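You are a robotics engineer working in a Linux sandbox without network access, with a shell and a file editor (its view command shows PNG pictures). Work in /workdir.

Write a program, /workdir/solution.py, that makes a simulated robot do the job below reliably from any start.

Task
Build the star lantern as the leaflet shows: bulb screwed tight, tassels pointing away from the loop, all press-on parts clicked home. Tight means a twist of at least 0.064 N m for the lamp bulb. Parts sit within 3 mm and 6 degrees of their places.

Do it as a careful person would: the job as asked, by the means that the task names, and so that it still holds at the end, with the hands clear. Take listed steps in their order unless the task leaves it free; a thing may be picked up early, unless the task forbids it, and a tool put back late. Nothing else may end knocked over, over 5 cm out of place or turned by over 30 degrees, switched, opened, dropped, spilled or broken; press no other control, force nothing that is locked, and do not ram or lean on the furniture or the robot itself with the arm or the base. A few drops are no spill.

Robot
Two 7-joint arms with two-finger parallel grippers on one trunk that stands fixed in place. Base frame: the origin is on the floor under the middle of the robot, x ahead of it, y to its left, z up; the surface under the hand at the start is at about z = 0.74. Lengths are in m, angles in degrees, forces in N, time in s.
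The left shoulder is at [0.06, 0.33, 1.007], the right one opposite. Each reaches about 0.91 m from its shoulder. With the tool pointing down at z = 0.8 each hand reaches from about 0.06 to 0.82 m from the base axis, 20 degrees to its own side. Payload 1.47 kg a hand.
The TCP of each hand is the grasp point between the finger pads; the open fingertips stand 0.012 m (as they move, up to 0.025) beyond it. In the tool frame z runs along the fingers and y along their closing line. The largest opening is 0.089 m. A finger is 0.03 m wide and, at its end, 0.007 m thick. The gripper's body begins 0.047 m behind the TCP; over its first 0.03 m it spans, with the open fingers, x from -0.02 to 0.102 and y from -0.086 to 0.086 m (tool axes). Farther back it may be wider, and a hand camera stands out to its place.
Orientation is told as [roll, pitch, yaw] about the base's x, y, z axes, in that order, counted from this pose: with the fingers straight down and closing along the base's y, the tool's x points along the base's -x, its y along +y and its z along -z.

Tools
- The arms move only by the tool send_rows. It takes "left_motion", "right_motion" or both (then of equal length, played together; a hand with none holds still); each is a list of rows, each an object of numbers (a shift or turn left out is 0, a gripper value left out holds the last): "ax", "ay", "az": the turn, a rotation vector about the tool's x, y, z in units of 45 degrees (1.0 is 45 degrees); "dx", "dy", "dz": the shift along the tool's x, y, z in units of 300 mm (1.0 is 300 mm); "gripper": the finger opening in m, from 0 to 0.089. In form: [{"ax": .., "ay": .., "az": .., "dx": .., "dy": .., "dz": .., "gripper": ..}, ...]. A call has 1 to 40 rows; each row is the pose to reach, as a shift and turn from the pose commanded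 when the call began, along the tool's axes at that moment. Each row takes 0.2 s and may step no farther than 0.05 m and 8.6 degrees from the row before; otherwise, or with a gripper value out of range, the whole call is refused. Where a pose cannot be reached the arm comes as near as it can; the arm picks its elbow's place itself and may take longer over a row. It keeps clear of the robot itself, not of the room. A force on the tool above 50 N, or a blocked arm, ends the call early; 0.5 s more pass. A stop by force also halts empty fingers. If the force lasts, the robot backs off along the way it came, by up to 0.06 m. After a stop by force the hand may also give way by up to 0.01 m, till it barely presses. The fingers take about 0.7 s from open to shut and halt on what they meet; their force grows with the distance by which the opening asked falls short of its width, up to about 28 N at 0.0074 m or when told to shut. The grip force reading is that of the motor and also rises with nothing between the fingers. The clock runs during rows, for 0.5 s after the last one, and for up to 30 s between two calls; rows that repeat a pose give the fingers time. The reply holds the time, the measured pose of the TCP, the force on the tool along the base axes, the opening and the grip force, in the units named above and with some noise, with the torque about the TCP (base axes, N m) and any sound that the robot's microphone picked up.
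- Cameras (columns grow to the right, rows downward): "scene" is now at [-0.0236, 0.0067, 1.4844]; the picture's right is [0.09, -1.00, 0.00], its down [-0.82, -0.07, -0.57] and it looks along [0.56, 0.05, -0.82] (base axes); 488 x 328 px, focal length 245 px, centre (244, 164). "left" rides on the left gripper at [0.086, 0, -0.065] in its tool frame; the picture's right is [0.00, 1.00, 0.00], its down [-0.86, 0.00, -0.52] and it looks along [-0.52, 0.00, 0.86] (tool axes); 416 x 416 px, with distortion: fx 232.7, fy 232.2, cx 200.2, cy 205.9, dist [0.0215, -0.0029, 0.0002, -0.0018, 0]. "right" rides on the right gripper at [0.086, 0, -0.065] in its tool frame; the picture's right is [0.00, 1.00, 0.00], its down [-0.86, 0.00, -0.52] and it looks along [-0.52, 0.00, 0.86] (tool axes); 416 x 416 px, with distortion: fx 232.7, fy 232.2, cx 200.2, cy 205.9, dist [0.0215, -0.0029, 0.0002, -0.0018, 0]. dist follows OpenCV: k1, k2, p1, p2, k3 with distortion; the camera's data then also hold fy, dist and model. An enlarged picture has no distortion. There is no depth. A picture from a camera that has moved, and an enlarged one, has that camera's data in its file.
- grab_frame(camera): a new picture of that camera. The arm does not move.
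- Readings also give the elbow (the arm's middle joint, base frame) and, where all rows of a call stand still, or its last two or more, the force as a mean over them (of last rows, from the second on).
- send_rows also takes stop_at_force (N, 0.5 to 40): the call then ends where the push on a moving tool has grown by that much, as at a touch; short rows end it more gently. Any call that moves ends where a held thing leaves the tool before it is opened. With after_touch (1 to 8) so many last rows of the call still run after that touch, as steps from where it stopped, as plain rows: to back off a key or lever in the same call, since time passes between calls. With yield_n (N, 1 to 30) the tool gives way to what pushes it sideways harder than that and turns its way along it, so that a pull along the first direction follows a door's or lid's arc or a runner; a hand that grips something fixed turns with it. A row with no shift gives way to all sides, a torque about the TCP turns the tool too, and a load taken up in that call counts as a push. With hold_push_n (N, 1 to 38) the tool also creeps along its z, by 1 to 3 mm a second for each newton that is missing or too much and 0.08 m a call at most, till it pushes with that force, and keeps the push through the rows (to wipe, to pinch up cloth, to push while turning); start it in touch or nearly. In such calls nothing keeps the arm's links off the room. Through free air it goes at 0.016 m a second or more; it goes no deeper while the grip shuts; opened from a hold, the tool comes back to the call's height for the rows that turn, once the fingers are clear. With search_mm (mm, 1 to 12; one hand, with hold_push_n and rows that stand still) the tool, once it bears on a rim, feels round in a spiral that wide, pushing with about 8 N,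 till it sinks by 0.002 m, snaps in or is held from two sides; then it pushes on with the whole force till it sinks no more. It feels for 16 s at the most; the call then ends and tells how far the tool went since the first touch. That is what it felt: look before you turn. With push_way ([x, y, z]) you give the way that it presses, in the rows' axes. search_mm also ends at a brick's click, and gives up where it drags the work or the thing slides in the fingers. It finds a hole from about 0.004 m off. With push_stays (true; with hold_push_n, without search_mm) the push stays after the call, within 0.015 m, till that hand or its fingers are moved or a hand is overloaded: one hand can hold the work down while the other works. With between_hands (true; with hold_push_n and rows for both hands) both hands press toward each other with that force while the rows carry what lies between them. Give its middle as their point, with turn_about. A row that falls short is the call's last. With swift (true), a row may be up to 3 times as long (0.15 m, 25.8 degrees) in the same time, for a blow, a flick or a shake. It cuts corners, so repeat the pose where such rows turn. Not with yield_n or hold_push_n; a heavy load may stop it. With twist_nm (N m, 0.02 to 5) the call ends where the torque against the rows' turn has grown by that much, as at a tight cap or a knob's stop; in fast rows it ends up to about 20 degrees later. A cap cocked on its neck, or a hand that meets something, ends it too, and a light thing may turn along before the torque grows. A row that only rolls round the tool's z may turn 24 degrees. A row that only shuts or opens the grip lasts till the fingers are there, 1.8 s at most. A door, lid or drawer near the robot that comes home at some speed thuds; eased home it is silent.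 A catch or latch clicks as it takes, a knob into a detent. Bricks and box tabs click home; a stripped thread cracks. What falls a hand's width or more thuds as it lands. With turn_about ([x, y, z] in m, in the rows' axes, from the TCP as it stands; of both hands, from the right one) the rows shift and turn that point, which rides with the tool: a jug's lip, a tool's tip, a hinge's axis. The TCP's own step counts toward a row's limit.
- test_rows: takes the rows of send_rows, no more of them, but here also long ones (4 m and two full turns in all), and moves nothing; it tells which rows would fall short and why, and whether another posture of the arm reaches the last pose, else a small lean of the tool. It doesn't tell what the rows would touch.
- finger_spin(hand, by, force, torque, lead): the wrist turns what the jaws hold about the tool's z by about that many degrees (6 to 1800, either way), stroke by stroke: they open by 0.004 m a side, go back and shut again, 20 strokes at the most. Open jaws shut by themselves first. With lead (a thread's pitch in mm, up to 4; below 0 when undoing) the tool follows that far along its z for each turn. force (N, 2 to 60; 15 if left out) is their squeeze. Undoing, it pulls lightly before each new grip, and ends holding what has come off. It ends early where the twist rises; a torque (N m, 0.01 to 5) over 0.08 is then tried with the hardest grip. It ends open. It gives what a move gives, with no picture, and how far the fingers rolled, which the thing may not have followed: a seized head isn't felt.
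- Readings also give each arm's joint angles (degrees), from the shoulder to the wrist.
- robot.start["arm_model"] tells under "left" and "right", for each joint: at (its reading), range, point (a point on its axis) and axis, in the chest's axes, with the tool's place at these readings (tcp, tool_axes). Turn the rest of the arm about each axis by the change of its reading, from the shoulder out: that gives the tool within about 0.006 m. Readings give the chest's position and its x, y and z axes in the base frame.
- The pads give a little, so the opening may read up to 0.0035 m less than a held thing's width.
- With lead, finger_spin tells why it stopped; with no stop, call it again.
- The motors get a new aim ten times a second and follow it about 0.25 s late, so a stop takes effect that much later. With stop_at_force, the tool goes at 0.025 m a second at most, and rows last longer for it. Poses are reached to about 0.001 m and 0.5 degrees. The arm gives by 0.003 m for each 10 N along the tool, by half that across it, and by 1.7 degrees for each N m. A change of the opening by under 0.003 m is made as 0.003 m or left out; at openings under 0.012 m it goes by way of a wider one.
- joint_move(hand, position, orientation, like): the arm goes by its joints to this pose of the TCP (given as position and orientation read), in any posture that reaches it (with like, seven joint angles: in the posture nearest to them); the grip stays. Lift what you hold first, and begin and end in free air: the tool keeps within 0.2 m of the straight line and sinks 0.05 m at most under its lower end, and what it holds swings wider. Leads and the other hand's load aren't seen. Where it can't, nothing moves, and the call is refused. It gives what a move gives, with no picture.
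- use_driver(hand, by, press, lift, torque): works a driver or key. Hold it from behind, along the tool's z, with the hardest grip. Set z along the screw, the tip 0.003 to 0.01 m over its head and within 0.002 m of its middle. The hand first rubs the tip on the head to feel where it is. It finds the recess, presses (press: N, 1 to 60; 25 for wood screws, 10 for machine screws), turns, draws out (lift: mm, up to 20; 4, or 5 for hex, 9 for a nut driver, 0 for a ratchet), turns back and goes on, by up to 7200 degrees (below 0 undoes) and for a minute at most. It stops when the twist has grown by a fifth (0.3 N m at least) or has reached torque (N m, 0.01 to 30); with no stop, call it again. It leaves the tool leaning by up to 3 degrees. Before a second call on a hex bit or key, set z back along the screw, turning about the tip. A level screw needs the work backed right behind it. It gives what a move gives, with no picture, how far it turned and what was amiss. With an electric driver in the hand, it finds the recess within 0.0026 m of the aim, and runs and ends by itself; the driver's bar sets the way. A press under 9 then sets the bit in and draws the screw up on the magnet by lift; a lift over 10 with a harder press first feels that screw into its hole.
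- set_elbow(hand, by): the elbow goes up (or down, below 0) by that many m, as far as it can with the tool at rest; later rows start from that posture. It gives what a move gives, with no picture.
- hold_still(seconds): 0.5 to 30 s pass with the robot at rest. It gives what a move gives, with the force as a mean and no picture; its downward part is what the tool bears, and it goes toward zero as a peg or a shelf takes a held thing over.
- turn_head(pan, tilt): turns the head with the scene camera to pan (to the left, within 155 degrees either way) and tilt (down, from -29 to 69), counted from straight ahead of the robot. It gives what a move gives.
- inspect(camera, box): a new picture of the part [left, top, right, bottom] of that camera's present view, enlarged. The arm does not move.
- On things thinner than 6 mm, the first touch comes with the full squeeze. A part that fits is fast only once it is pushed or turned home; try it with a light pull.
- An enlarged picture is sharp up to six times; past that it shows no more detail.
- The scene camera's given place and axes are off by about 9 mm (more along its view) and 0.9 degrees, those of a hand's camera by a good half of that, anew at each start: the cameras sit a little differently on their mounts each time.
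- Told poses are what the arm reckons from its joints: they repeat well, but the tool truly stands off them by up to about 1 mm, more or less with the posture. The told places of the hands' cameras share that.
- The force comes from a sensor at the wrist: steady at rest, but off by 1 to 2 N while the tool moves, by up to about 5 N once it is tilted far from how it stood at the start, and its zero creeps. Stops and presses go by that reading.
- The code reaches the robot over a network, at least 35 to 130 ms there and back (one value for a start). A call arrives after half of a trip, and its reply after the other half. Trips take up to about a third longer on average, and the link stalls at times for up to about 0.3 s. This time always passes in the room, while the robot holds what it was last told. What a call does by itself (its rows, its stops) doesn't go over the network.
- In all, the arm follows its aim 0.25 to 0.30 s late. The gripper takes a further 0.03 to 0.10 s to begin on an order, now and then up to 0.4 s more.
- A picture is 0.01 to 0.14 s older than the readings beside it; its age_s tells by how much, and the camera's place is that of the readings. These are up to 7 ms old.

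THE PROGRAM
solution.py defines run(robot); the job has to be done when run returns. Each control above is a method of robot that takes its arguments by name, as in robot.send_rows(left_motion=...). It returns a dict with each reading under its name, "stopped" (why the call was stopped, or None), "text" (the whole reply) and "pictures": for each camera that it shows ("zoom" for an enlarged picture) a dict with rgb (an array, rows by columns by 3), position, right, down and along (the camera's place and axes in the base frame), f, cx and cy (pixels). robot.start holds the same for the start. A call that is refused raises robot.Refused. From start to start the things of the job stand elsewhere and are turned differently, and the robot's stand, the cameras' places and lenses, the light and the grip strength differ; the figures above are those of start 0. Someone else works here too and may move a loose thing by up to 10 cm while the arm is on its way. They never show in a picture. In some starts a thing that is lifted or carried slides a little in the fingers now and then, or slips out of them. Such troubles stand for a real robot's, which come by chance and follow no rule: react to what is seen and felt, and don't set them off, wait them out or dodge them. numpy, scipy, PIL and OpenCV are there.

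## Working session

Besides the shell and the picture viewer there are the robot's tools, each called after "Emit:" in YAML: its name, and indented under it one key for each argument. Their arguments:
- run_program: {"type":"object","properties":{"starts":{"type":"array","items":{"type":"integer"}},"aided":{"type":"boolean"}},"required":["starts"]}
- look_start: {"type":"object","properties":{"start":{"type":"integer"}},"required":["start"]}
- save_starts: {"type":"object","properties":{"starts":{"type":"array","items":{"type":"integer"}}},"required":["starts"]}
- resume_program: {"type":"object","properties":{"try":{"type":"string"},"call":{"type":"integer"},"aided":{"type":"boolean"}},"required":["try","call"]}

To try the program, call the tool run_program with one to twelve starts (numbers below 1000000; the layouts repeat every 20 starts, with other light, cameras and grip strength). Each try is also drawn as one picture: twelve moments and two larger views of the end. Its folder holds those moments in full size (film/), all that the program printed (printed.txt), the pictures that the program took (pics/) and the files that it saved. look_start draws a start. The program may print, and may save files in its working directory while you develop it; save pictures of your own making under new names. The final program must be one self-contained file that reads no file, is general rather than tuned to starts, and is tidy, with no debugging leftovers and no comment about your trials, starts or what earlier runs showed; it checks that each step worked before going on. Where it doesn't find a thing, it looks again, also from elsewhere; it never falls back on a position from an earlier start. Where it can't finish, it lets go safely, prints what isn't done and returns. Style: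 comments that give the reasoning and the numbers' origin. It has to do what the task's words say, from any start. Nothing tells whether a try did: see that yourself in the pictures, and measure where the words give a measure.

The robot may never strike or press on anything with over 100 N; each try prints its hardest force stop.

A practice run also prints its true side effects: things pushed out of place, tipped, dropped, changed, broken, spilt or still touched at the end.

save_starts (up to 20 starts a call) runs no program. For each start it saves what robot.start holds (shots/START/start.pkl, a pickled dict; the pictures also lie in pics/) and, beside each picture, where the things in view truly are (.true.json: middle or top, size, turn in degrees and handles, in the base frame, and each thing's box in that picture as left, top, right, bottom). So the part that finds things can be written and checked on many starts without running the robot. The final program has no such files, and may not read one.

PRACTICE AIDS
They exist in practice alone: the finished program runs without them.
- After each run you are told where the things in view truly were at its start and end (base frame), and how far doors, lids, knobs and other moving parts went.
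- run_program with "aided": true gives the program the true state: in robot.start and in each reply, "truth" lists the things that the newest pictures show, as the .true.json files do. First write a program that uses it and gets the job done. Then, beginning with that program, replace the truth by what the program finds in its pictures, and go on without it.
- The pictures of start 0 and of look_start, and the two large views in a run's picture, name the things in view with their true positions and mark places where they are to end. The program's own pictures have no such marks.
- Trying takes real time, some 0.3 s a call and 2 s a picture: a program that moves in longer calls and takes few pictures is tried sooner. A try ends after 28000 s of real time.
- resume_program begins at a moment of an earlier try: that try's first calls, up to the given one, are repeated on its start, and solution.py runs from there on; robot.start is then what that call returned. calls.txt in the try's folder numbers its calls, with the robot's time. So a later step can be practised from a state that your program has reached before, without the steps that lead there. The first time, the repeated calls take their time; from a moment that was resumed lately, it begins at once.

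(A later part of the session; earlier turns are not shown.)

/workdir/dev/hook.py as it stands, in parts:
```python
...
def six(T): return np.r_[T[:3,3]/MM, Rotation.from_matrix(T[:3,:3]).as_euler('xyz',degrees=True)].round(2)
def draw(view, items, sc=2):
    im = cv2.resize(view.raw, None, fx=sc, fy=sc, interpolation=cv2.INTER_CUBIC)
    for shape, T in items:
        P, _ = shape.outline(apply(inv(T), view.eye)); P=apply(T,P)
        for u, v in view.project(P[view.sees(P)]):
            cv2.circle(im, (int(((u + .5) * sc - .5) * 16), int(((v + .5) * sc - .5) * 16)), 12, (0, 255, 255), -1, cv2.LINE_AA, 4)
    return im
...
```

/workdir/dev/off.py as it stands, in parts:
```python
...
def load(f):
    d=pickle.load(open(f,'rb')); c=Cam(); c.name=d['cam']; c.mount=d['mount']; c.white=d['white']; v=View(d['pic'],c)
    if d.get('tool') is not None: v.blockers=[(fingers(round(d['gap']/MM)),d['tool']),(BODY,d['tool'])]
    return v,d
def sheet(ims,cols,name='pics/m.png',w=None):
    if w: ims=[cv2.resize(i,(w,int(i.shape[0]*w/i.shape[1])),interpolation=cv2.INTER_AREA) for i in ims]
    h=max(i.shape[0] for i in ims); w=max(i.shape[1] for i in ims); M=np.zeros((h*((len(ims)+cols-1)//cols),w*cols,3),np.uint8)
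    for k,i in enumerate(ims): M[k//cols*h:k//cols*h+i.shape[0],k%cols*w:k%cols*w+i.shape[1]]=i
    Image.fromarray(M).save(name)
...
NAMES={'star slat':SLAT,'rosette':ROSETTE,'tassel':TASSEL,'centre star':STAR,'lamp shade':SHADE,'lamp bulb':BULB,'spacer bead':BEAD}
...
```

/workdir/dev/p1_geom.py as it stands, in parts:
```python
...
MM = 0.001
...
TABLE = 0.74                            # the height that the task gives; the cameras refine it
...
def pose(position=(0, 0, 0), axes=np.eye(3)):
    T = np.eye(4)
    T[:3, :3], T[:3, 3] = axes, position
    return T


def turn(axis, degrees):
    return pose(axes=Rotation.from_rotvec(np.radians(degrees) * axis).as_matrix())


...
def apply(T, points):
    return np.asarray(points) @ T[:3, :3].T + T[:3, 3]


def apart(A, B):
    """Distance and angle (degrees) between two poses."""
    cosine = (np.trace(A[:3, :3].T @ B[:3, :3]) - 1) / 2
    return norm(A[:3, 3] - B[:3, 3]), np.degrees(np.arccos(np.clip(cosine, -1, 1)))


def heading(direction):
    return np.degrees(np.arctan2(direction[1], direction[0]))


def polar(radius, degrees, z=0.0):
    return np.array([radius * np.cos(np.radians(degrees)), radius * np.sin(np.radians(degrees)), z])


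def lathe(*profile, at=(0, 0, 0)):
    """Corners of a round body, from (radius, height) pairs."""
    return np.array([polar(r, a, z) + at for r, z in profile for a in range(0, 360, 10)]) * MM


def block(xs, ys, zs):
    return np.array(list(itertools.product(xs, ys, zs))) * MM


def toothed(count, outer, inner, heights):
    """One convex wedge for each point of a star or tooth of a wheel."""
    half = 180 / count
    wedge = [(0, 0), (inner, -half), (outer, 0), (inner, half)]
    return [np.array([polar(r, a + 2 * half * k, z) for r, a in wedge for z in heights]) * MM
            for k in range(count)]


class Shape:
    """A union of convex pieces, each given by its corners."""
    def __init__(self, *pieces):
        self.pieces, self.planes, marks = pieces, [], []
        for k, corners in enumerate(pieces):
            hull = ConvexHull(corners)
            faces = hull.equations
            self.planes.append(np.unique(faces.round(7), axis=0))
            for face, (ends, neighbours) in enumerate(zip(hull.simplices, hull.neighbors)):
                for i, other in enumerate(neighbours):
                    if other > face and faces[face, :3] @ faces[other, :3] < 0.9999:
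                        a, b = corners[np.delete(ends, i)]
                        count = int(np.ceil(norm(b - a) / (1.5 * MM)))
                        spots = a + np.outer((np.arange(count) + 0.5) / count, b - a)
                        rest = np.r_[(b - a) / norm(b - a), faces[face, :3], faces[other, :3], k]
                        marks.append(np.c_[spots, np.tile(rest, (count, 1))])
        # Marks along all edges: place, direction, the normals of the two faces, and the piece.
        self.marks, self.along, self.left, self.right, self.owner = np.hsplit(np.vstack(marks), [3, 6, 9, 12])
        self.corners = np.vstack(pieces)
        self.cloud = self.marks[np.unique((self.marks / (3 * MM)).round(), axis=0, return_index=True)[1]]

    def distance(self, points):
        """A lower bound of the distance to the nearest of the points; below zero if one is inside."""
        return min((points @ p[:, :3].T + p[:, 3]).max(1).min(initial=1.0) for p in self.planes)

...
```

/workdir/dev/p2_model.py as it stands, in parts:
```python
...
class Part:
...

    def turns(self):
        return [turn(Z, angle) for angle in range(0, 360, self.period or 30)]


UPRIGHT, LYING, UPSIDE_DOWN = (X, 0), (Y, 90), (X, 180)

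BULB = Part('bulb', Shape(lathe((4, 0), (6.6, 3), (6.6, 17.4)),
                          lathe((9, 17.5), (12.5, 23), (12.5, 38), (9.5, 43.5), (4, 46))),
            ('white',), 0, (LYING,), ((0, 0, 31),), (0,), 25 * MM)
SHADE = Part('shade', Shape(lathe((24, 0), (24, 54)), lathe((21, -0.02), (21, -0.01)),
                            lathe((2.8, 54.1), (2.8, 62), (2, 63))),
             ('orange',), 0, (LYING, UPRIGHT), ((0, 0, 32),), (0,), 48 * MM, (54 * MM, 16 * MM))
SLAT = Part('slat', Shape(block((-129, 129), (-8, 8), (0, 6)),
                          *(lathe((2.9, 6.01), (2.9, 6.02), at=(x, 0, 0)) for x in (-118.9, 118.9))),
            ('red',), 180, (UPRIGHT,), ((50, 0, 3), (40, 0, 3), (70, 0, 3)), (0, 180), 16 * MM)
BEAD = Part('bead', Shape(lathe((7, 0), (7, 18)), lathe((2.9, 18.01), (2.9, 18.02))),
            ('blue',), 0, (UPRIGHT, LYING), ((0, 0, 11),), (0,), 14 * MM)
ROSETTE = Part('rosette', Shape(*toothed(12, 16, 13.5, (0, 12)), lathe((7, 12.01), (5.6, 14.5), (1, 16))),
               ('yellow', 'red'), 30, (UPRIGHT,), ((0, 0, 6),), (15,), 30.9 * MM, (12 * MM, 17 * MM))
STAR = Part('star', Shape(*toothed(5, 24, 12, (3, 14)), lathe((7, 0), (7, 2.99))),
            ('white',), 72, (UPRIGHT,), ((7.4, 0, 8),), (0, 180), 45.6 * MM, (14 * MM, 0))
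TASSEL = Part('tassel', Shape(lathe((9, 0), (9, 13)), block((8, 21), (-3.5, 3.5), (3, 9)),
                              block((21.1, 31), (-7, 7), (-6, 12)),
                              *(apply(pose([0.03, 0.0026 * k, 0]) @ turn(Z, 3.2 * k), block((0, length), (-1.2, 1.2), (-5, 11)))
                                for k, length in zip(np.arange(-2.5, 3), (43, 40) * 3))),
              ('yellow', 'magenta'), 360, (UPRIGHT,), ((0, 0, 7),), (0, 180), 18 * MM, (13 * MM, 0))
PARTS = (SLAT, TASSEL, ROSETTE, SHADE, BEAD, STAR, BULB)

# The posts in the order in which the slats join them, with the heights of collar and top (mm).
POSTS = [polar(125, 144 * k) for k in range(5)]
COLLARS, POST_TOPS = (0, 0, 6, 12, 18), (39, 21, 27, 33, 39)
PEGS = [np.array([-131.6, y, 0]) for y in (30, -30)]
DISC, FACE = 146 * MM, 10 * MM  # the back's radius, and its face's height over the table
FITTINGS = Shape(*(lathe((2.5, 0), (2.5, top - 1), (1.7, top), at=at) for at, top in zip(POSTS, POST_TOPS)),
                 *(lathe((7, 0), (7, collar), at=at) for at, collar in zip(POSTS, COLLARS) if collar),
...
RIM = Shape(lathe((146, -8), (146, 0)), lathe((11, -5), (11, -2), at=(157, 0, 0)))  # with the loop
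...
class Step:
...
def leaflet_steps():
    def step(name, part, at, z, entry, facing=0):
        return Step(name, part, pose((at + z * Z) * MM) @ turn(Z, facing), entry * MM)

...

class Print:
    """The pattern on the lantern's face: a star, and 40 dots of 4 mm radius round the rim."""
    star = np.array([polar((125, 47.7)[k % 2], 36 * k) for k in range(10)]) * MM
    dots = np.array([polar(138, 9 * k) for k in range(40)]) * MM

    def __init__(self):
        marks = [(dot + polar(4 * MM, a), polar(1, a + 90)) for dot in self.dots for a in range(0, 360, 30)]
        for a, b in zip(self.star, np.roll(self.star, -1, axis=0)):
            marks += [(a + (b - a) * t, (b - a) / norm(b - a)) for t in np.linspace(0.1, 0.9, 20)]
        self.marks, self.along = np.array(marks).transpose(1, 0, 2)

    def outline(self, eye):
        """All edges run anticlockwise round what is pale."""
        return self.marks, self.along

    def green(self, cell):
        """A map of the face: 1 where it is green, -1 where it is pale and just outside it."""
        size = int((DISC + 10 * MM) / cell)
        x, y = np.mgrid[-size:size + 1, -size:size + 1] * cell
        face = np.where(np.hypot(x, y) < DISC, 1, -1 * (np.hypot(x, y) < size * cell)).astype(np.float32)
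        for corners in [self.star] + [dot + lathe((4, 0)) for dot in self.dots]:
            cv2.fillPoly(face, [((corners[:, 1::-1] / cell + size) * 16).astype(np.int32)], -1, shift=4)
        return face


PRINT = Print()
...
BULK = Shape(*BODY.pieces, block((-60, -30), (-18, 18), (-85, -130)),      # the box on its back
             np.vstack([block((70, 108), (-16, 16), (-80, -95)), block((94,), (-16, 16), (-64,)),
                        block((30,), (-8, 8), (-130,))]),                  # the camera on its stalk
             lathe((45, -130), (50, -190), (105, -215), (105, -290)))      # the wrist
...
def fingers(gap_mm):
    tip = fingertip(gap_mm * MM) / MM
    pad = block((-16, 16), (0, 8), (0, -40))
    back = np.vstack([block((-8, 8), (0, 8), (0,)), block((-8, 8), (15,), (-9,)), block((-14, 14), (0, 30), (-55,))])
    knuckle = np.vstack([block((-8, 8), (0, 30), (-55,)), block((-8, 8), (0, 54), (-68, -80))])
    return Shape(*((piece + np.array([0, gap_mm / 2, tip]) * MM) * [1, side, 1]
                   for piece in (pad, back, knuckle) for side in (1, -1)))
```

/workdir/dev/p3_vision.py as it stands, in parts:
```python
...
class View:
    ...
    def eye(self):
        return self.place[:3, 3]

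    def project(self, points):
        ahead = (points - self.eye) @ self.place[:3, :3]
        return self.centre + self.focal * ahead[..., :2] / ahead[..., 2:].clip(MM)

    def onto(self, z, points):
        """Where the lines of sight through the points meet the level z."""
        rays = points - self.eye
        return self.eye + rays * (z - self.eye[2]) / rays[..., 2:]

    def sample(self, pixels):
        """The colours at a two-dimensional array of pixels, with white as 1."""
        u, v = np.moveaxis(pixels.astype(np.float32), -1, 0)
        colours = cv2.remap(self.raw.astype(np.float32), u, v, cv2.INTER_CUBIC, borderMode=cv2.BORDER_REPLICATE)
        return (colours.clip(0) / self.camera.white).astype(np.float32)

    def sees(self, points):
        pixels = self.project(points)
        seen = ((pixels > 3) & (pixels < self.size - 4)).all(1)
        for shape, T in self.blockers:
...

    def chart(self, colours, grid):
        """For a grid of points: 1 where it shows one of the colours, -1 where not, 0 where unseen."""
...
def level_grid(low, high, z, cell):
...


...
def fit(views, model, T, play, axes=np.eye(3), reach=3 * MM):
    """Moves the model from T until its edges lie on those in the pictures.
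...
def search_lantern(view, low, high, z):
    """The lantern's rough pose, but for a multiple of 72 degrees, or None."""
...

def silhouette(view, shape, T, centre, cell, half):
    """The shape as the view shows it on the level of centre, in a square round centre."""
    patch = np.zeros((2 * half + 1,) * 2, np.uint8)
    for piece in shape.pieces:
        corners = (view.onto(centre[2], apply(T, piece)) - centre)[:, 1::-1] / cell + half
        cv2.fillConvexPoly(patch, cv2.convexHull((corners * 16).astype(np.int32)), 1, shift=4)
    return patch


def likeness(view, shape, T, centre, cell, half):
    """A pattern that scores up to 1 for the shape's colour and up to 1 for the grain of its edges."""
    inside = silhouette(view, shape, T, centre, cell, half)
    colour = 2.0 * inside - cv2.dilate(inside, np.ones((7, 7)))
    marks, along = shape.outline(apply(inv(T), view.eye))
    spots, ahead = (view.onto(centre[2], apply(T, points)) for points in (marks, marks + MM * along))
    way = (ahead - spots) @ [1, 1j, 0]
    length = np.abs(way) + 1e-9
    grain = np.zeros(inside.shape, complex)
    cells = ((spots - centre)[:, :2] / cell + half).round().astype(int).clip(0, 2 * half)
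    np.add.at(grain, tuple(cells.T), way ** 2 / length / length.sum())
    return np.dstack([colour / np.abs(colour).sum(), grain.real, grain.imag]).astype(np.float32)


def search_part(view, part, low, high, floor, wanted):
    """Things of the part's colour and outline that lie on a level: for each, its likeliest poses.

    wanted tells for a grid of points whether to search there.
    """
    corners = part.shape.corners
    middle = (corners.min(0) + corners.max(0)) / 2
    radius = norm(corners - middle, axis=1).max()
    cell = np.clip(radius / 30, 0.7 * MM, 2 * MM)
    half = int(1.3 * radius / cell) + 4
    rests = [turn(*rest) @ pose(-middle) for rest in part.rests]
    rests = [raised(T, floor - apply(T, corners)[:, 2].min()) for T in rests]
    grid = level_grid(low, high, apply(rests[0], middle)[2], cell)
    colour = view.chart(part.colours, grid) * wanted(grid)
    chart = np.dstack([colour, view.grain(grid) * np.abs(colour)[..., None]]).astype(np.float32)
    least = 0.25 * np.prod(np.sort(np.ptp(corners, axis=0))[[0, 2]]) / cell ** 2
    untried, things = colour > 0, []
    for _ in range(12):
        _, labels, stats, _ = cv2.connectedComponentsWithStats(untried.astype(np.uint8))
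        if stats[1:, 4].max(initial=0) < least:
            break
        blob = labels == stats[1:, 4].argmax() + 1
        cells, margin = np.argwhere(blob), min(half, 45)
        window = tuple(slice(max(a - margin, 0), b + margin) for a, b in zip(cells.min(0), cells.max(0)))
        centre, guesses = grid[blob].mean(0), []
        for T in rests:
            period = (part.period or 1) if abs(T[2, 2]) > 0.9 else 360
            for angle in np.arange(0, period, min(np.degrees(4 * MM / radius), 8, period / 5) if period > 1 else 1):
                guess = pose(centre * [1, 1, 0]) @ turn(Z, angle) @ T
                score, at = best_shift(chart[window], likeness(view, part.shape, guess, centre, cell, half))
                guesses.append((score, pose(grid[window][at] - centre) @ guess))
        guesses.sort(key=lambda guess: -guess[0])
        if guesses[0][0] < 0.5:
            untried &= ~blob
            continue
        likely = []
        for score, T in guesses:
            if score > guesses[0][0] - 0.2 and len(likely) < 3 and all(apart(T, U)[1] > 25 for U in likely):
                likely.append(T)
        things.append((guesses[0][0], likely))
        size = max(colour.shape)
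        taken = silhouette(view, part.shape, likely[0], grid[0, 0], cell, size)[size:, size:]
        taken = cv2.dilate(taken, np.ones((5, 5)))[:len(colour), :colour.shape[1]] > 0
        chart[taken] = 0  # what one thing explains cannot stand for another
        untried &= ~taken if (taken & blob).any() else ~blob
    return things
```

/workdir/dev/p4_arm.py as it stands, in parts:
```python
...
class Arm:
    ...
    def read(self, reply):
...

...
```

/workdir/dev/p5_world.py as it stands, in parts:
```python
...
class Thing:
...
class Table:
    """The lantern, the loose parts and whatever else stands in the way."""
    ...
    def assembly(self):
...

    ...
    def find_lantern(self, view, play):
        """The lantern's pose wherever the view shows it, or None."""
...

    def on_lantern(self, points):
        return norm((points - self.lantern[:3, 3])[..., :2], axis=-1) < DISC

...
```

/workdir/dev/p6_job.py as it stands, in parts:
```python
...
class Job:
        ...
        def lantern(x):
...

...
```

```bash
cd /workdir && python - <<'EOF'
s=open('dev/p2_model.py').read()
a=s.index("    def turns(self):"); b=s.index("PARTS = (")
s=s[:a]+'''    def turns(self):
        return [turn(Z, angle) for angle in range(0, 360, self.period or 30)]

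    def nearest(self, T, near):
        """Of the poses that look like T, the one that is turned least from near."""
        R = T[:3, :3].T @ near[:3, :3]
        angle = heading([R[0, 0] + R[1, 1], R[1, 0] - R[0, 1]])
        return T @ turn(Z, round(angle / self.period) * self.period if self.period else angle)


UPRIGHT, LYING, UPSIDE_DOWN = (X, 0), (Y, 90), (X, 180)

BULB = Part('bulb', Shape(lathe((3.8, 0), (6.6, 3), (6.6, 17.4)),
                          lathe((9, 17.5), (12.5, 22.8), (12.5, 38), (10, 43), (5, 46))),
            ('white',), 0, (LYING,), ((0, 0, 31),), (0,), 25 * MM)
SHADE = Part('shade', Shape(lathe((24, 0), (24, 54)), lathe((21, -0.02), (21, -0.01)),
                            lathe((2.8, 54.1), (2.8, 62), (2, 63))),
             ('orange',), 0, (LYING, UPRIGHT), ((0, 0, 32),), (0,), 48 * MM, (54 * MM, 16 * MM))
SLAT = Part('slat', Shape(block((-129, 129), (-7.9, 7.9), (0, 6)),
                          *(lathe((2.9, z), (2.9, z + 0.01), at=(x, 0, 0)) for x in (-118.9, 118.9) for z in (-0.02, 6.01))),
            ('red',), 180, (UPRIGHT,), ((50, 0, 3), (60, 0, 3), (40, 0, 3), (75, 0, 3)), (180,), 16 * MM)
BEAD = Part('bead', Shape(lathe((6.8, 0), (6.8, 18)), lathe((2.9, 18.01), (2.9, 18.02))),
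            ('blue',), 0, (UPRIGHT, LYING), ((0, 0, 10),), (0,), 13.6 * MM)
ROSETTE = Part('rosette', Shape(*toothed(12, 16, 13.6, (0, 12)), lathe((7, 12.01), (5.6, 14.5), (1, 16))),
               ('yellow', 'red'), 30, (UPRIGHT,), ((0, 0, 6),), (15,), 30.9 * MM, (12 * MM, 17 * MM))
STAR = Part('star', Shape(*toothed(5, 24, 12.2, (2.5, 14)), lathe((7, 0), (7, 2.49))),
            ('white',), 72, (UPRIGHT,), ((7.4, 0, 8),), (0, 180), 45.6 * MM, (14 * MM, 0))
TASSEL = Part('tassel', Shape(lathe((9, 0), (9, 13.2)), block((8, 21), (-3.5, 3.5), (2.5, 9)),
                              block((21.1, 31.2), (-7, 7), (-5.5, 11)),
                              *(apply(pose(np.array([30, 2.75 * k, 0]) * MM) @ turn(Z, 3.1 * k),
                                      block((0, length), (-1.2, 1.2), (-5.5, 11)))
                                for k, length in zip(np.arange(-2.5, 3), (43, 40) * 3))),
              ('yellow', 'magenta'), 360, (UPRIGHT,), ((0, 0, 7),), (0, 180), 18 * MM, (13 * MM, 0))
'''+s[b:]
open('dev/p2_model.py','w').write(s)

s=open('dev/p5_world.py').read()
a=s.index("    def on_lantern(self")
s=s[:a]+'''    def on_lantern(self, points, margin=0.0):
        return norm((points - self.lantern[:3, 3])[..., :2], axis=-1) < DISC + margin

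    def missing(self, part):
        """How many parts of a kind are still needed, but not known to lie anywhere."""
        return (sum(step.part is part for step in STEPS if step not in self.fitted)
                - sum(thing.part is part for thing in self.loose))

    def unexplained(self, view, grid):
        """Where a grid shows neither the lantern nor a part that is known already."""
        free = ~self.on_lantern(grid)
        for shape, T in self.assembly() + [(thing.part.shape, thing.pose) for thing in self.loose]:
            free &= ~covered(view, shape, T, grid)
        return free

    def gather(self, view, low, high):
        """Searches a rectangle for the parts that are missing."""
        for part in PARTS:
            if self.missing(part) > 0:
                found = search_part(view, part, low, high, self.height + floor_of(part),
                                    lambda grid: self.unexplained(view, grid))
                fits = [max((fit([view], part.shape, T, play_of(part), T[:3, :3] if part is SLAT else np.eye(3)) for T in likely), key=lambda result: result[1])
                        for likely in found]
                fits.sort(key=lambda result: -result[1])
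                self.loose += [Thing(part, T) for T, score in fits[:self.missing(part)] if score > 0.5]

    def review(self, view, low, high):
        """Checks that the parts in a rectangle still lie as they did, and searches for those that don't."""
        for thing in list(self.loose):
            cloud = thing.cloud
            inside = ((cloud > low) & (cloud < high))[:, :2].all(1)
            if np.mean(inside & view.sees(cloud)) > 0.6:
                thing.pose, score = fit([view], thing.part.shape, thing.pose, play_of(thing.part),
                                        thing.pose[:3, :3] if thing.part is SLAT else np.eye(3), reach=5 * MM)
                if score < 0.55:
                    self.loose.remove(thing)
        self.gather(view, low, high)

    def find_clutter(self, view, low, high):
        """The slats' rails and the bulb's cup are brown and about 14 mm high."""
        grid = level_grid(low, high, self.height + 10 * MM, 2 * MM)
        brown = (view.chart(('brown',), grid) > 0) & self.unexplained(view, grid) & ~self.on_lantern(grid, 0.025)
        brown = cv2.morphologyEx(brown.astype(np.uint8), cv2.MORPH_OPEN, np.ones((3, 3)))
        self.clutter = np.vstack([self.clutter, grid[::2, ::2][brown[::2, ::2] > 0] + 2 * MM * Z])


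def floor_of(part):
    """Slats lie on the table or on rails of 14 mm, the rest on the table or on a mat of 2 mm."""
    return 7 * MM if part is SLAT else MM


def play_of(part):
    return (5, 3, 8, 3, 4, 2) if part is SLAT else (3, 3, 1.5, 1.5, 1.5, 6)


WHITE_SPOTS = [(50, -12), (65, -7), (80, -4), (45, -20)]
'''
open('dev/p5_world.py','w').write(s)

s=open('dev/p2_model.py').read()
s=s.replace("class Print:","STEPS = leaflet_steps()\n\n\nclass Print:")
open('dev/p2_model.py','w').write(s)

s=open('dev/p3_vision.py').read()
s=s.replace('''def likeness(''','''def covered(view, shape, T, grid):
    """The cells of a level grid behind or before which the view shows the shape, with a rim of one cell."""
    mask, corner = np.zeros(grid.shape[:2], np.uint8), grid[0, 0]
    for piece in shape.pieces:
        cells = (view.onto(corner[2], apply(T, piece)) - corner)[:, 1::-1] / (grid[1, 0, 0] - corner[0])
        cv2.fillConvexPoly(mask, cv2.convexHull((cells.clip(-2000, 2000) * 16).astype(np.int32)), 1, shift=4)
    return mask


def likeness(''')
a=s.index("def silhouette("); b=s.index("def covered(")
s=s[:a]+s[b:]
s=s.replace('''    """The cells of a level grid behind or before which the view shows the shape, with a rim of one cell."""
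''','''    """The cells of a level grid at which the view shows the shape, widened by a rim of so many cells."""
''').replace("def covered(view, shape, T, grid):","def covered(view, shape, T, grid, rim=2):").replace("""1, shift=4)
    return mask
""","""1, shift=4)
    return cv2.dilate(mask, np.ones((2 * rim + 1,) * 2)) > 0
""")
s=s.replace('''def likeness(view, shape, T, centre, cell, half):''','''def likeness(view, shape, T, square):''')
s=s.replace('''    inside = silhouette(view, shape, T, centre, cell, half)
    colour = 2.0 * inside - cv2.dilate(inside, np.ones((7, 7)))
''','''    inside, corner = covered(view, shape, T, square, 0), square[0, 0]
    colour = 2.0 * inside - cv2.dilate(inside.astype(np.uint8), np.ones((7, 7)))
''').replace("view.onto(centre[2], apply(T, points))","view.onto(corner[2], apply(T, points))")
s=s.replace("((spots - centre)[:, :2] / cell + half).round().astype(int).clip(0, 2 * half)","((spots - corner)[:, :2] / (square[1, 0, 0] - corner[0])).round().astype(int).clip(0, len(square) - 1)")
s=s.replace("""        centre, guesses = grid[blob].mean(0), []
""","""        centre, guesses = grid[blob].mean(0), []
        square = level_grid(centre - half * cell, centre + (half + 0.5) * cell, centre[2], cell)
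""").replace("likeness(view, part.shape, guess, centre, cell, half)","likeness(view, part.shape, guess, square)")
a=s.index("        things.append((guesses[0][0], likely))"); b=s.index("        chart[taken] = 0")
s=s[:a]+"""        things.append(likely)
        taken = covered(view, part.shape, likely[0], grid)
"""+s[b:]
open('dev/p3_vision.py','w').write(s)
EOF
cat > dev/t.py <<'EOF'
exec(open('dev/off.py').read())
class A: shoulder=np.zeros(3)
ims=[]
for s in range(10):
    truth=pickle.load(open(f'runs/022_start{s}/truth.pkl','rb')); t=Table([A]); t0=time.time(); V=[]
    v,d=load(f'runs/022_start{s}/S1.pkl'); t.lantern=L=d['lantern']
    seen=t.find_lantern(v,(5,5,10,1,1,2)); seen=min((seen@turn(Z,72*k) for k in range(5)),key=lambda U:apart(U,L)[1]); mount=inv(v.told)@L@inv(seen)@v.told
    for k,(lo,hi) in enumerate([((0.25,0.1),(0.85,0.65)),((0.2,-0.3),(0.85,0.3)),((0.2,-0.68),(0.85,-0.1))]):
        v,d=load(f'runs/022_start{s}/S{k}.pkl'); v.camera.mount=mount; t.gather(v,lo,hi); V.append((v,lo,hi))
    for v,lo,hi in V: t.find_clutter(v,lo,hi)
    out=[]
    for th in t.loose:
        C=th.part.shape.corners; m=apply(th.pose,(C.min(0)+C.max(0))/2)
        e=min([norm(np.array(x['centre'])-m) for x in truth if NAMES.get(x['name']) is th.part] or [9])/MM
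        out.append(f'{th.part.name[:2]}{e:.0f}')
    print(s,six(mount),' '.join(out),'missing',[(p.name,t.missing(p)) for p in PARTS if t.missing(p)],len(t.clutter),round(time.time()-t0,1))
    if s in (3,4,5,9):
      for v,lo,hi in V:
        im=draw(v,[(x.part.shape,x.pose) for x in t.loose],1)
        for u in v.project(t.clutter): cv2.circle(im,tuple(u.round().astype(int)),0,(0,0,255),-1)
        ims.append(im)
sheet(ims,3)
EOF
time python dev/t.py
```

```text
0 [-2.43  2.08  3.83 -0.11  0.42  0.4 ] sl9 sl12 sl14 sl15 sl12 st614 bu629 ta2 ro1 ro1 ro2 ro1 sh3 be2 ta327 ro2 missing [] 682 20.7
1 [ 0.75 -2.47  5.33  0.57 -0.38 -0.44] sl19 sl12 sl12 sl10 sl14 bu488 ta5 ro2 st390 ta161 ro2 ro1 ro2 ro3 sh8 be1 missing [] 754 17.7
2 [ 7.58 -3.48 -5.18  0.4  -0.55 -0.01] sl13 sl10 sl10 sl25 sl8 st650 bu534 ta1 ro2 ro3 ro3 ro3 ro4 be2 ta285 missing [('shade', 1)] 773 17.2
3 [  4.62   1.71 -17.86  -0.32   0.59   0.06] sl11 sl11 sl8 sl12 st762 bu721 ta106 ro1 be2 ta3 ro1 ro2 ro1 sh3 missing [('slat', 1), ('rosette', 1)] 664 17.3
4 [ 8.28 -5.09  6.82 -0.02  0.91  1.37] sl13 sl14 sl11 sl11 sl15 be1 st755 bu598 ta208 ta2 ro2 ro2 ro2 ro2 ro1 sh1 missing [] 767 22.7
5 [ 2.45 -4.72  6.27  0.42  0.22  0.3 ] sl13 sl3 sl11 sl10 sl7 st620 bu516 ro2 ro2 ro3 ro3 be1 ta2 ta96 ro4 sh1 missing [] 737 14.8
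6 [ 13.62 -12.88   5.88   0.57   0.45  -1.47] sl13 sl8 sl11 sl9 sl12 st727 bu593 ta2 ta290 ro1 ro2 ro2 ro3 ro3 sh2 be2 missing [] 595 14.6
7 [ 1.5   0.11 -2.56  0.13 -0.45 -0.02] sl7 sl10 sl14 sl14 sl14 bu581 ro1 ro1 ro1 ro2 sh8 be2 st503 ta2 ta127 ro2 missing [] 831 18.1
8 [ 1.18  1.16 -1.64 -0.46 -1.15 -0.34] sl16 sl7 sl14 sl10 sl13 ro2 ro2 ro3 ro2 be2 st5 bu491 ta2 ta93 ro2 sh2 missing [] 682 27.0
9 [ 4.64 -9.33  6.37  0.15 -0.18 -0.28] sl11 sl12 sl11 sl9 sl3 ta2 ro2 ro3 be2 st228 bu2 ta495 ro4 ro3 ro4 sh2 missing [] 1520 19.3
real	3m11.495s
user	3m23.563s
sys	0m2.748s
```

View /workdir/pics/m.png

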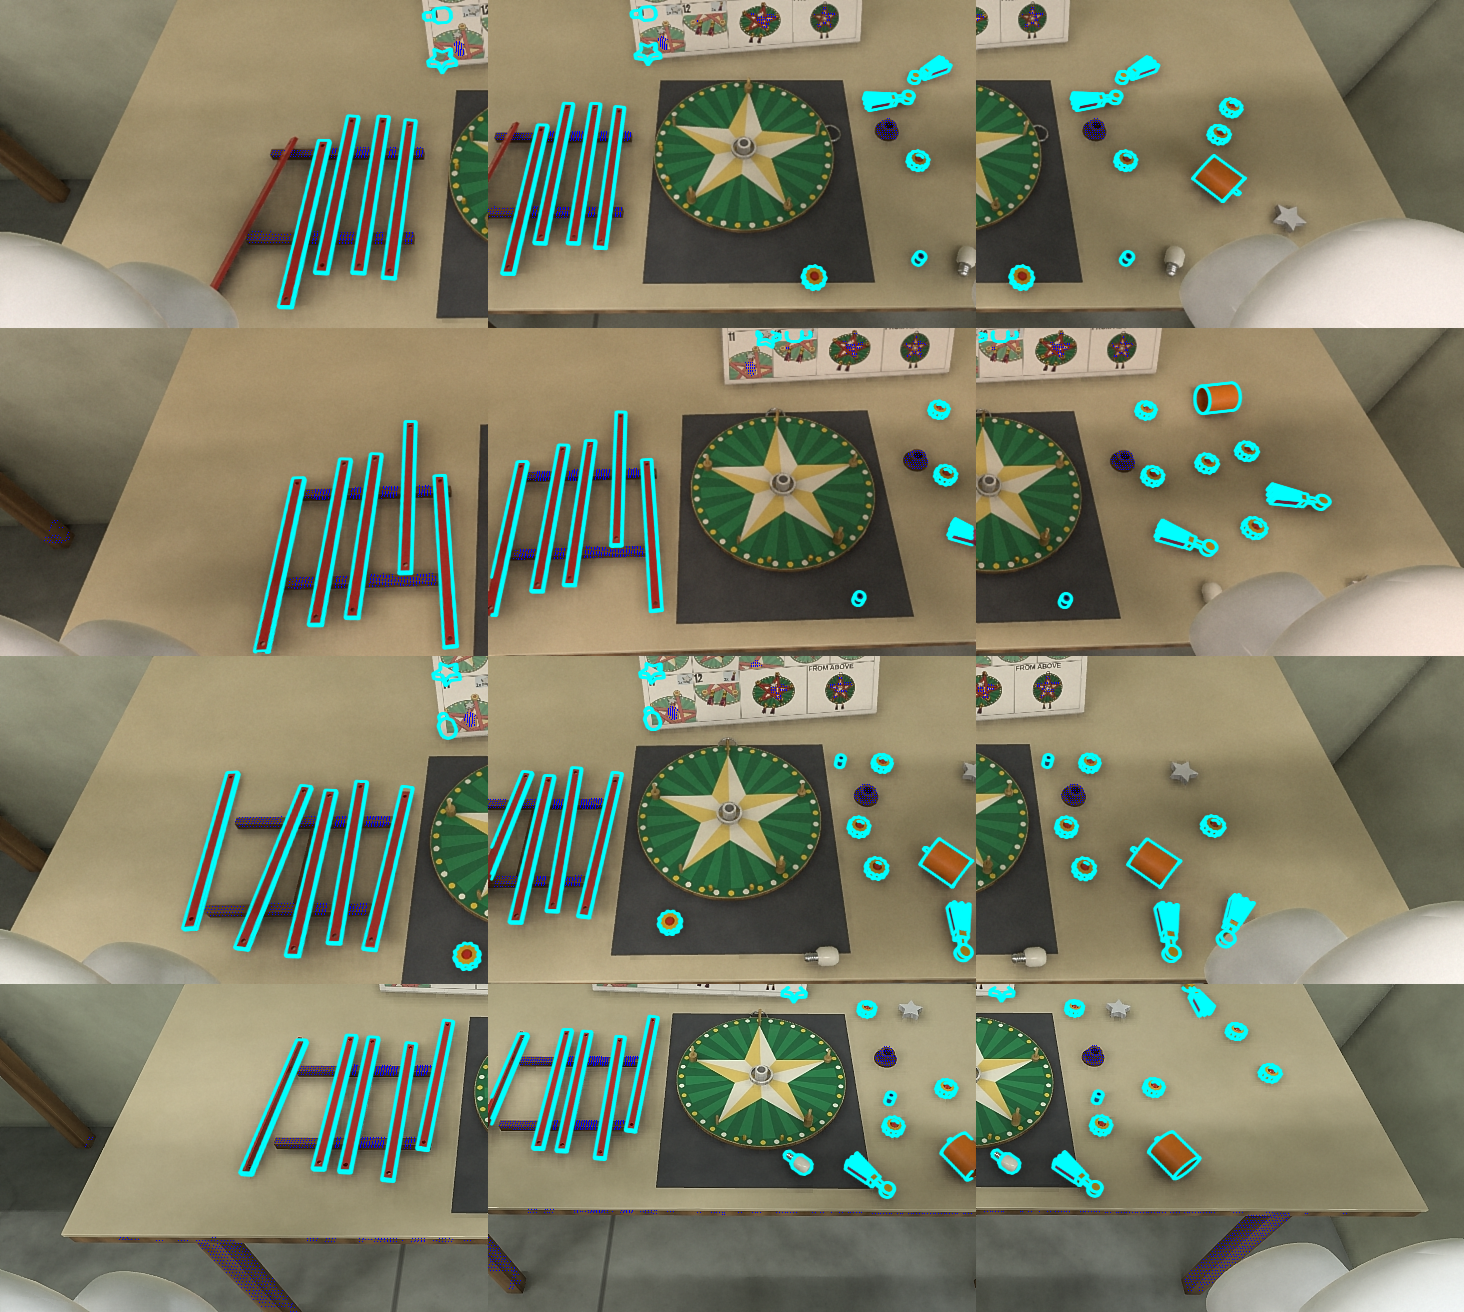

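```bash
cd /workdir && cat > dev/p5_world.py <<'EOF'


# ---------------------------------------------------------------------------------------------
# What is where

@dataclass(eq=False)
class Thing:
    part: Part
    pose: np.ndarray

    @property
    def cloud(self):
        return apply(self.pose, self.part.shape.cloud)

    @property
    def middle(self):
        return apply(self.pose, self.part.shape.middle)


def locate(views, part, guesses, reach=4 * MM):
    """The best fit of a loose part from the guesses: its pose and score."""
    if part is not SLAT:
        return max((fit(views, part.shape, T, (3, 3, 1.5, 1.5, 1.5, 6), reach=reach) for T in guesses),
                   key=lambda result: result[1])
    # A slat may lie aslant or on its edge, half on a rail; one view cannot always tell that.
    middle = pose(SLAT.shape.middle)
    rolled = [T @ middle @ turn(X, roll) @ inv(middle) for T in guesses for roll in (0, 45, 90, -45)]
    T, score = max((fit(views, SLAT.shape, T, (5, 5, 8, 6, 4, 2), T[:3, :3], reach) for T in rolled),
                   key=lambda result: result[1] + 0.06 * result[0][2, 2] ** 2)
    return (T if T[2, 2] > 0 else T @ middle @ turn(X, 180) @ inv(middle)), score


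class Table:
    """The lantern, the loose parts and whatever else stands in the way."""

    def __init__(self, arms):
        self.height, self.lantern, self.leaflet = TABLE, None, None
        self.fitted, self.loose, self.clutter = [], [], np.empty((0, 3))
        # Each arm stands on a column of about 0.07 m radius under its shoulder.
        self.walls = np.array([arm.shoulder + polar(0.075, a, z) for arm in arms
                               for a in range(0, 360, 10) for z in np.arange(-0.27, 0.08, 0.015)])

    def assembly(self):
        return [(FITTINGS, self.lantern)] + [(step.part.shape, self.lantern @ step.seat) for step in self.fitted]

    def obstacles(self, without=None):
        clouds = [self.walls, self.clutter] + [thing.cloud for thing in self.loose if thing is not without]
        if self.lantern is not None:
            clouds += [apply(T, shape.cloud) for shape, T in self.assembly() + [(RIM, self.lantern)]]
        return np.vstack(clouds)

    def clearance(self, T, gap, points, held=None):
        """The room round a hand at T. What lies below the fingertips is left to the caller."""
        hand = fingers(round(gap / MM))
        local = apply(inv(T), points)
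        beside = (points[:, 2] > apply(T, hand.corners)[:, 2].min()) & (norm(local, axis=1) < 0.14)
        room = min(hand.distance(local[beside]),
                   BULK.distance(local[norm(local + 0.15 * Z, axis=1) < 0.25]) - 5 * MM,
                   apply(T, BULK.corners)[:, 2].min() - self.height - FACE - 5 * MM)
        if held:
            part, G = held
            room = min(room, part.shape.distance(apply(inv(G), local[norm(local, axis=1) < 0.25])))
        return room

    # ----- the lantern

    def track_lantern(self, view, guess=None, play=(2, 2, 1, 0.2, 0.2, 1)):
        """The lantern's pose in a view that shows it within a few millimetres of the guess, or None."""
        guess = self.lantern if guess is None else guess
        others = view.blockers
        view.blockers = others + [(shape, guess @ inv(self.lantern) @ T) for shape, T in self.assembly()]
        T, found = fit([view], PRINT, guess, play, reach=2 * max(play[:2]) * MM)
        view.blockers = others
        return T if found > 0.55 else None

    def find_lantern(self, view, play):
        """The lantern's pose wherever the view shows it, or None."""
        T = search_lantern(view, (0.15, -0.45), (0.9, 0.45), self.height + FACE)
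        if T is None:
            return None
        if self.lantern is None:
            self.lantern = T
        T = self.track_lantern(view, T, play)
        if T is None:
            return None
        # The print repeats every 72 degrees; the posts, collars, pegs and slats don't.
        models = [(FITTINGS, np.eye(4))] + [(SLAT.shape, step.seat) for step in self.fitted if step.part is SLAT]
        return max((T @ turn(Z, 72 * k) for k in range(5)),
                   key=lambda U: sum(fit([view], shape, U @ seat, [0.01] * 6, reach=0)[1] for shape, seat in models))

    def balance(self, view):
        """Takes the camera's colour cast from the white halves of the printed star's points."""
        spots = apply(self.lantern, PRINT.whites)
        colours = view.sample(view.project(spots[view.sees(spots)])[None])[0]
        view.camera.white = view.camera.white * np.median(colours, axis=0)

    def on_lantern(self, points, margin=0.0):
        return norm((points - self.lantern[:3, 3])[..., :2], axis=-1) < DISC + margin

    # ----- the rest

    def find_leaflet(self, view):
        """Marks the leaflet as a wall that rises from the first white behind the lantern."""
        centre = self.lantern[:3, 3]
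        grid = level_grid(centre + [DISC + 0.025, -0.4, 0], centre + [0.42, 0.4, 0], self.height, 4 * MM)
        white = cv2.morphologyEx((view.chart(('white',), grid) > 0).astype(np.uint8), cv2.MORPH_CLOSE, np.ones((9, 9)))
        count, labels, stats, _ = cv2.connectedComponentsWithStats(white)
        if count > 1:
            sheet = labels == stats[1:, 4].argmax() + 1
            columns = np.flatnonzero(sheet.any(0))
            foot = grid[sheet.argmax(0)[columns], columns]
        else:
            foot = grid[0]
        wall = np.array([spot + [0.1 * z, 0, z] for spot in foot[::3] for z in np.arange(0, 0.3, 0.012)])
        self.walls = np.vstack([self.walls, wall])
        self.leaflet = np.vstack([foot + [x, y, 0] for x in (-0.008, 0.3) for y in (-0.008, 0.008)])

    def unexplained(self, view, grid):
        """Where a grid shows neither the lantern, the leaflet nor a part that is known already."""
        free = ~self.on_lantern(grid) & ~covered(view, [self.leaflet], grid)
        for shape, T in self.assembly() + [(thing.part.shape, thing.pose) for thing in self.loose]:
            free &= ~covered(view, shape.placed(T), grid)
        return free

    def find_clutter(self, view, low, high):
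        """The slats' rails and the bulb's cup are brown and about 14 mm high."""
        grid = level_grid(low, high, self.height + 10 * MM, 2 * MM)
        brown = (view.chart(('brown',), grid) > 0) & self.unexplained(view, grid) & ~self.on_lantern(grid, 0.025)
        brown = cv2.morphologyEx(brown.astype(np.uint8), cv2.MORPH_OPEN, np.ones((3, 3)))
        self.clutter = np.vstack([self.clutter, grid[::2, ::2][brown[::2, ::2] > 0] + 2 * MM * Z])

    def missing(self, part):
        """How many parts of a kind are still needed, but not known to lie anywhere."""
        return (sum(step.part is part for step in STEPS if step not in self.fitted)
                - sum(thing.part is part for thing in self.loose))

    def gather(self, *areas):
        """Searches for the missing parts. Each area is a view, and two corners of a rectangle."""
        for part in PARTS:
            if self.missing(part) <= 0:
                continue
            floor = self.height + (RAILS if part is SLAT else MAT / 2)
            fits = [locate([view], part, guesses) for view, low, high in areas
                    for guesses in search_part(view, part, low, high, floor, functools.partial(self.unexplained, view))]
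            for T, score in sorted(fits, key=lambda result: -result[1]):
                thing = Thing(part, T)
                twice = any(other.part is part and part.shape.distance(apply(inv(other.pose), thing.middle[None])) < 6 * MM
                            for other in self.loose)
                if score > 0.5 and self.missing(part) > 0 and not twice:
                    self.loose.append(thing)

    def review(self, view, low, high):
        """Checks that the parts in a rectangle still lie as they did, and searches for those that don't."""
        for thing in list(self.loose):
            cloud = thing.cloud
            inside = ((cloud[:, :2] > low[:2]) & (cloud[:, :2] < high[:2])).all(1)
            if np.mean(inside & view.sees(cloud)) > 0.6:
                thing.pose, score = locate([view], thing.part, [thing.pose], 6 * MM)
                if score < 0.55:
                    self.loose.remove(thing)
        self.gather((view, low, high))
EOF
python - <<'EOF'
s=open('/workdir/dev/p1_geom.py').read()
s=s.replace("""        self.corners = np.vstack(pieces)
""","""        self.corners = np.vstack(pieces)
        self.middle = (self.corners.min(0) + self.corners.max(0)) / 2
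""").replace('''    def distance(self, points):''','''    def placed(self, T):
        return [apply(T, piece) for piece in self.pieces]

    def distance(self, points):''')
open('/workdir/dev/p1_geom.py','w').write(s)
s=open('/workdir/dev/p2_model.py').read()
s=s.replace("""FITTINGS = Shape(""","""MAT, RAILS = 2 * MM, 14 * MM     # the heights of the mat under it, and of the rails under the slats
FITTINGS = Shape(""")
s=s.replace("""
    def __init__(self):
        marks = [(dot""","""    whites = np.array([polar(r, 72 * k + a) for k in range(5) for r, a in ((50, -12), (65, -7), (80, -4), (45, -20))]) * MM

    def __init__(self):
        marks = [(dot""")
open('/workdir/dev/p2_model.py','w').write(s)
s=open('/workdir/dev/p3_vision.py').read()
s=s.replace("def covered(view, shape, T, grid, rim=2):","def covered(view, pieces, grid, rim=2):").replace("shows the shape, widened","shows the convex pieces, widened")
s=s.replace("""    for piece in shape.pieces:
        cells = (view.onto(corner[2], apply(T, piece))""","""    for piece in pieces:
        cells = (view.onto(corner[2], piece)""")
s=s.replace("covered(view, shape, T, square, 0)","covered(view, shape.placed(T), square, 0)").replace("covered(view, part.shape, likely[0], grid)","covered(view, part.shape.placed(likely[0]), grid)")
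s=s.replace("""    corners = part.shape.corners
    middle = (corners.min(0) + corners.max(0)) / 2
""","""    corners, middle = part.shape.corners, part.shape.middle
""")
s=s.replace("""    least = 0.25 * np.prod(np.sort(np.ptp(corners, axis=0))[[0, 2]]) / cell ** 2
    untried, things = colour > 0, []
    for _ in range(12):
        _, labels, stats, _ = cv2.connectedComponentsWithStats(untried.astype(np.uint8))
        if stats[1:, 4].max(initial=0) < least:
            break
        blob = labels == stats[1:, 4].argmax() + 1
""","""    thin, wide, long = np.sort(np.ptp(corners, axis=0)) / cell
    untried, things = colour > 0, []
    for _ in range(12):
        _, labels, stats, _ = cv2.connectedComponentsWithStats(untried.astype(np.uint8))
        areas = stats[1:, 4] * (stats[1:, 4] < 6 * wide * long)
        if areas.max(initial=0) < 0.25 * thin * long:
            break
        blob = labels == areas.argmax() + 1
""")
open('/workdir/dev/p3_vision.py','w').write(s)
s=open('/workdir/dev/t.py').read()
s=s.replace("""v.camera.mount=mount; t.gather(v,lo,hi); V.append((v,lo,hi))
""","""v.camera.mount=mount; V.append((v,lo,hi))
    t.find_leaflet(V[1][0]); t.gather(*V)
""")
open('/workdir/dev/t.py','w').write(s)
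EOF
cd /workdir; time python dev/t.py
```

```text
0 [-2.43  2.08  3.83 -0.11  0.42  0.4 ] sl2 sl6 sl3 sl7 sl7 ta2 ta327 ro1 ro1 ro1 ro2 ro2 sh3 be2 st2 bu2 missing [] 614 18.1
1 [ 0.75 -2.47  5.33  0.57 -0.38 -0.44] sl6 sl9 sl5 sl2 sl2 ta2 ta161 ro2 ro1 ro2 ro2 ro3 sh8 be1 st1 bu2 missing [] 531 18.4
2 [ 7.58 -3.48 -5.18  0.4  -0.55 -0.01] sl23 sl6 sl4 sl3 sl17 ta2 ta285 ro2 ro4 ro3 ro3 ro3 be2 st6 bu2 missing [('shade', 1)] 666 16.6
3 [  4.62   1.71 -17.86  -0.32   0.59   0.06] sl4 sl5 sl4 sl2 sl17 ta106 ta3 ro1 ro1 ro2 ro1 sh3 be2 st2 bu2 missing [('rosette', 1)] 490 18.4
4 [ 8.28 -5.09  6.82 -0.02  0.91  1.37] sl7 sl4 sl1 sl1 sl7 ta208 ta2 ro2 ro2 ro2 ro2 ro1 sh1 be1 missing [('star', 1), ('bulb', 1)] 631 16.9
5 [ 2.45 -4.72  6.27  0.42  0.22  0.3 ] sl19 sl8 sl3 sl3 sl4 ta2 ta96 ro2 ro2 ro3 ro4 ro3 sh1 be1 st3 bu2 missing [] 576 19.4
6 [ 13.62 -12.88   5.88   0.57   0.45  -1.47] sl5 sl4 sl6 sl17 ta2 ta290 ro1 ro2 ro2 ro3 ro2 sh2 be2 st3 bu2 missing [('slat', 1)] 533 19.7
7 [ 1.5   0.11 -2.56  0.13 -0.45 -0.02] sl2 sl2 sl13 sl3 ta2 ta127 ro1 ro2 ro1 ro1 ro2 sh8 be2 st5 bu2 missing [('slat', 1)] 786 22.4
8 [ 1.18  1.16 -1.64 -0.46 -1.15 -0.34] sl8 sl2 sl13 sl6 sl13 ta2 ta93 ro2 ro2 ro3 ro2 ro2 sh2 be2 st5 bu2 missing [] 555 17.7
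9 [ 4.64 -9.33  6.37  0.15 -0.18 -0.28] sl2 sl3 sl12 sl3 sl4 ta2 ta495 ro4 ro3 ro2 ro4 ro3 sh2 be2 st3 bu2 missing [] 1526 23.0
real	3m12.854s
user	3m28.358s
sys	0m3.195s
```

```bash
cd /workdir && ls runs/022_start0/pics | head -8; ls runs/022_start0/pics | wc -l; head -12 runs/022_start0/calls.txt | cut -c1-200; df -h /workdir | tail -1; cat runs/022_start0/pics/$(ls runs/022_start0/pics | grep json | sed -n 6p) | head -c 700; grep -h "heard" runs/0*/printed.txt | head -3 | cut -c1-600
```

```text
000_left.json
000_left.png
000_right.json
000_right.png
000_scene.json
000_scene.png
001_zoom.json
001_zoom.png
68
1 0.0 s inspect
2 0.1 s inspect
3 0.2 s inspect
4 3.6 s joint_move
5 8.1 s joint_move
6 9.2 s turn_head
7 9.2 s inspect
8 9.3 s inspect
9 9.7 s inspect
10 12.5 s joint_move
11 12.5 s inspect
12 14.5 s joint_move
/dev/vda        252G  1.9G   80G   3% /
{"position": [-0.0236, 0.0067, 1.4844], "right": [0.0848, -0.9964, 0.0], "down": [-0.8218, -0.07, -0.5654], "along": [0.5634, 0.048, -0.8248], "f": 244.7, "cx": 244.0, "cy": 164.0, "age_s": 0.05}    > heard: snap
```

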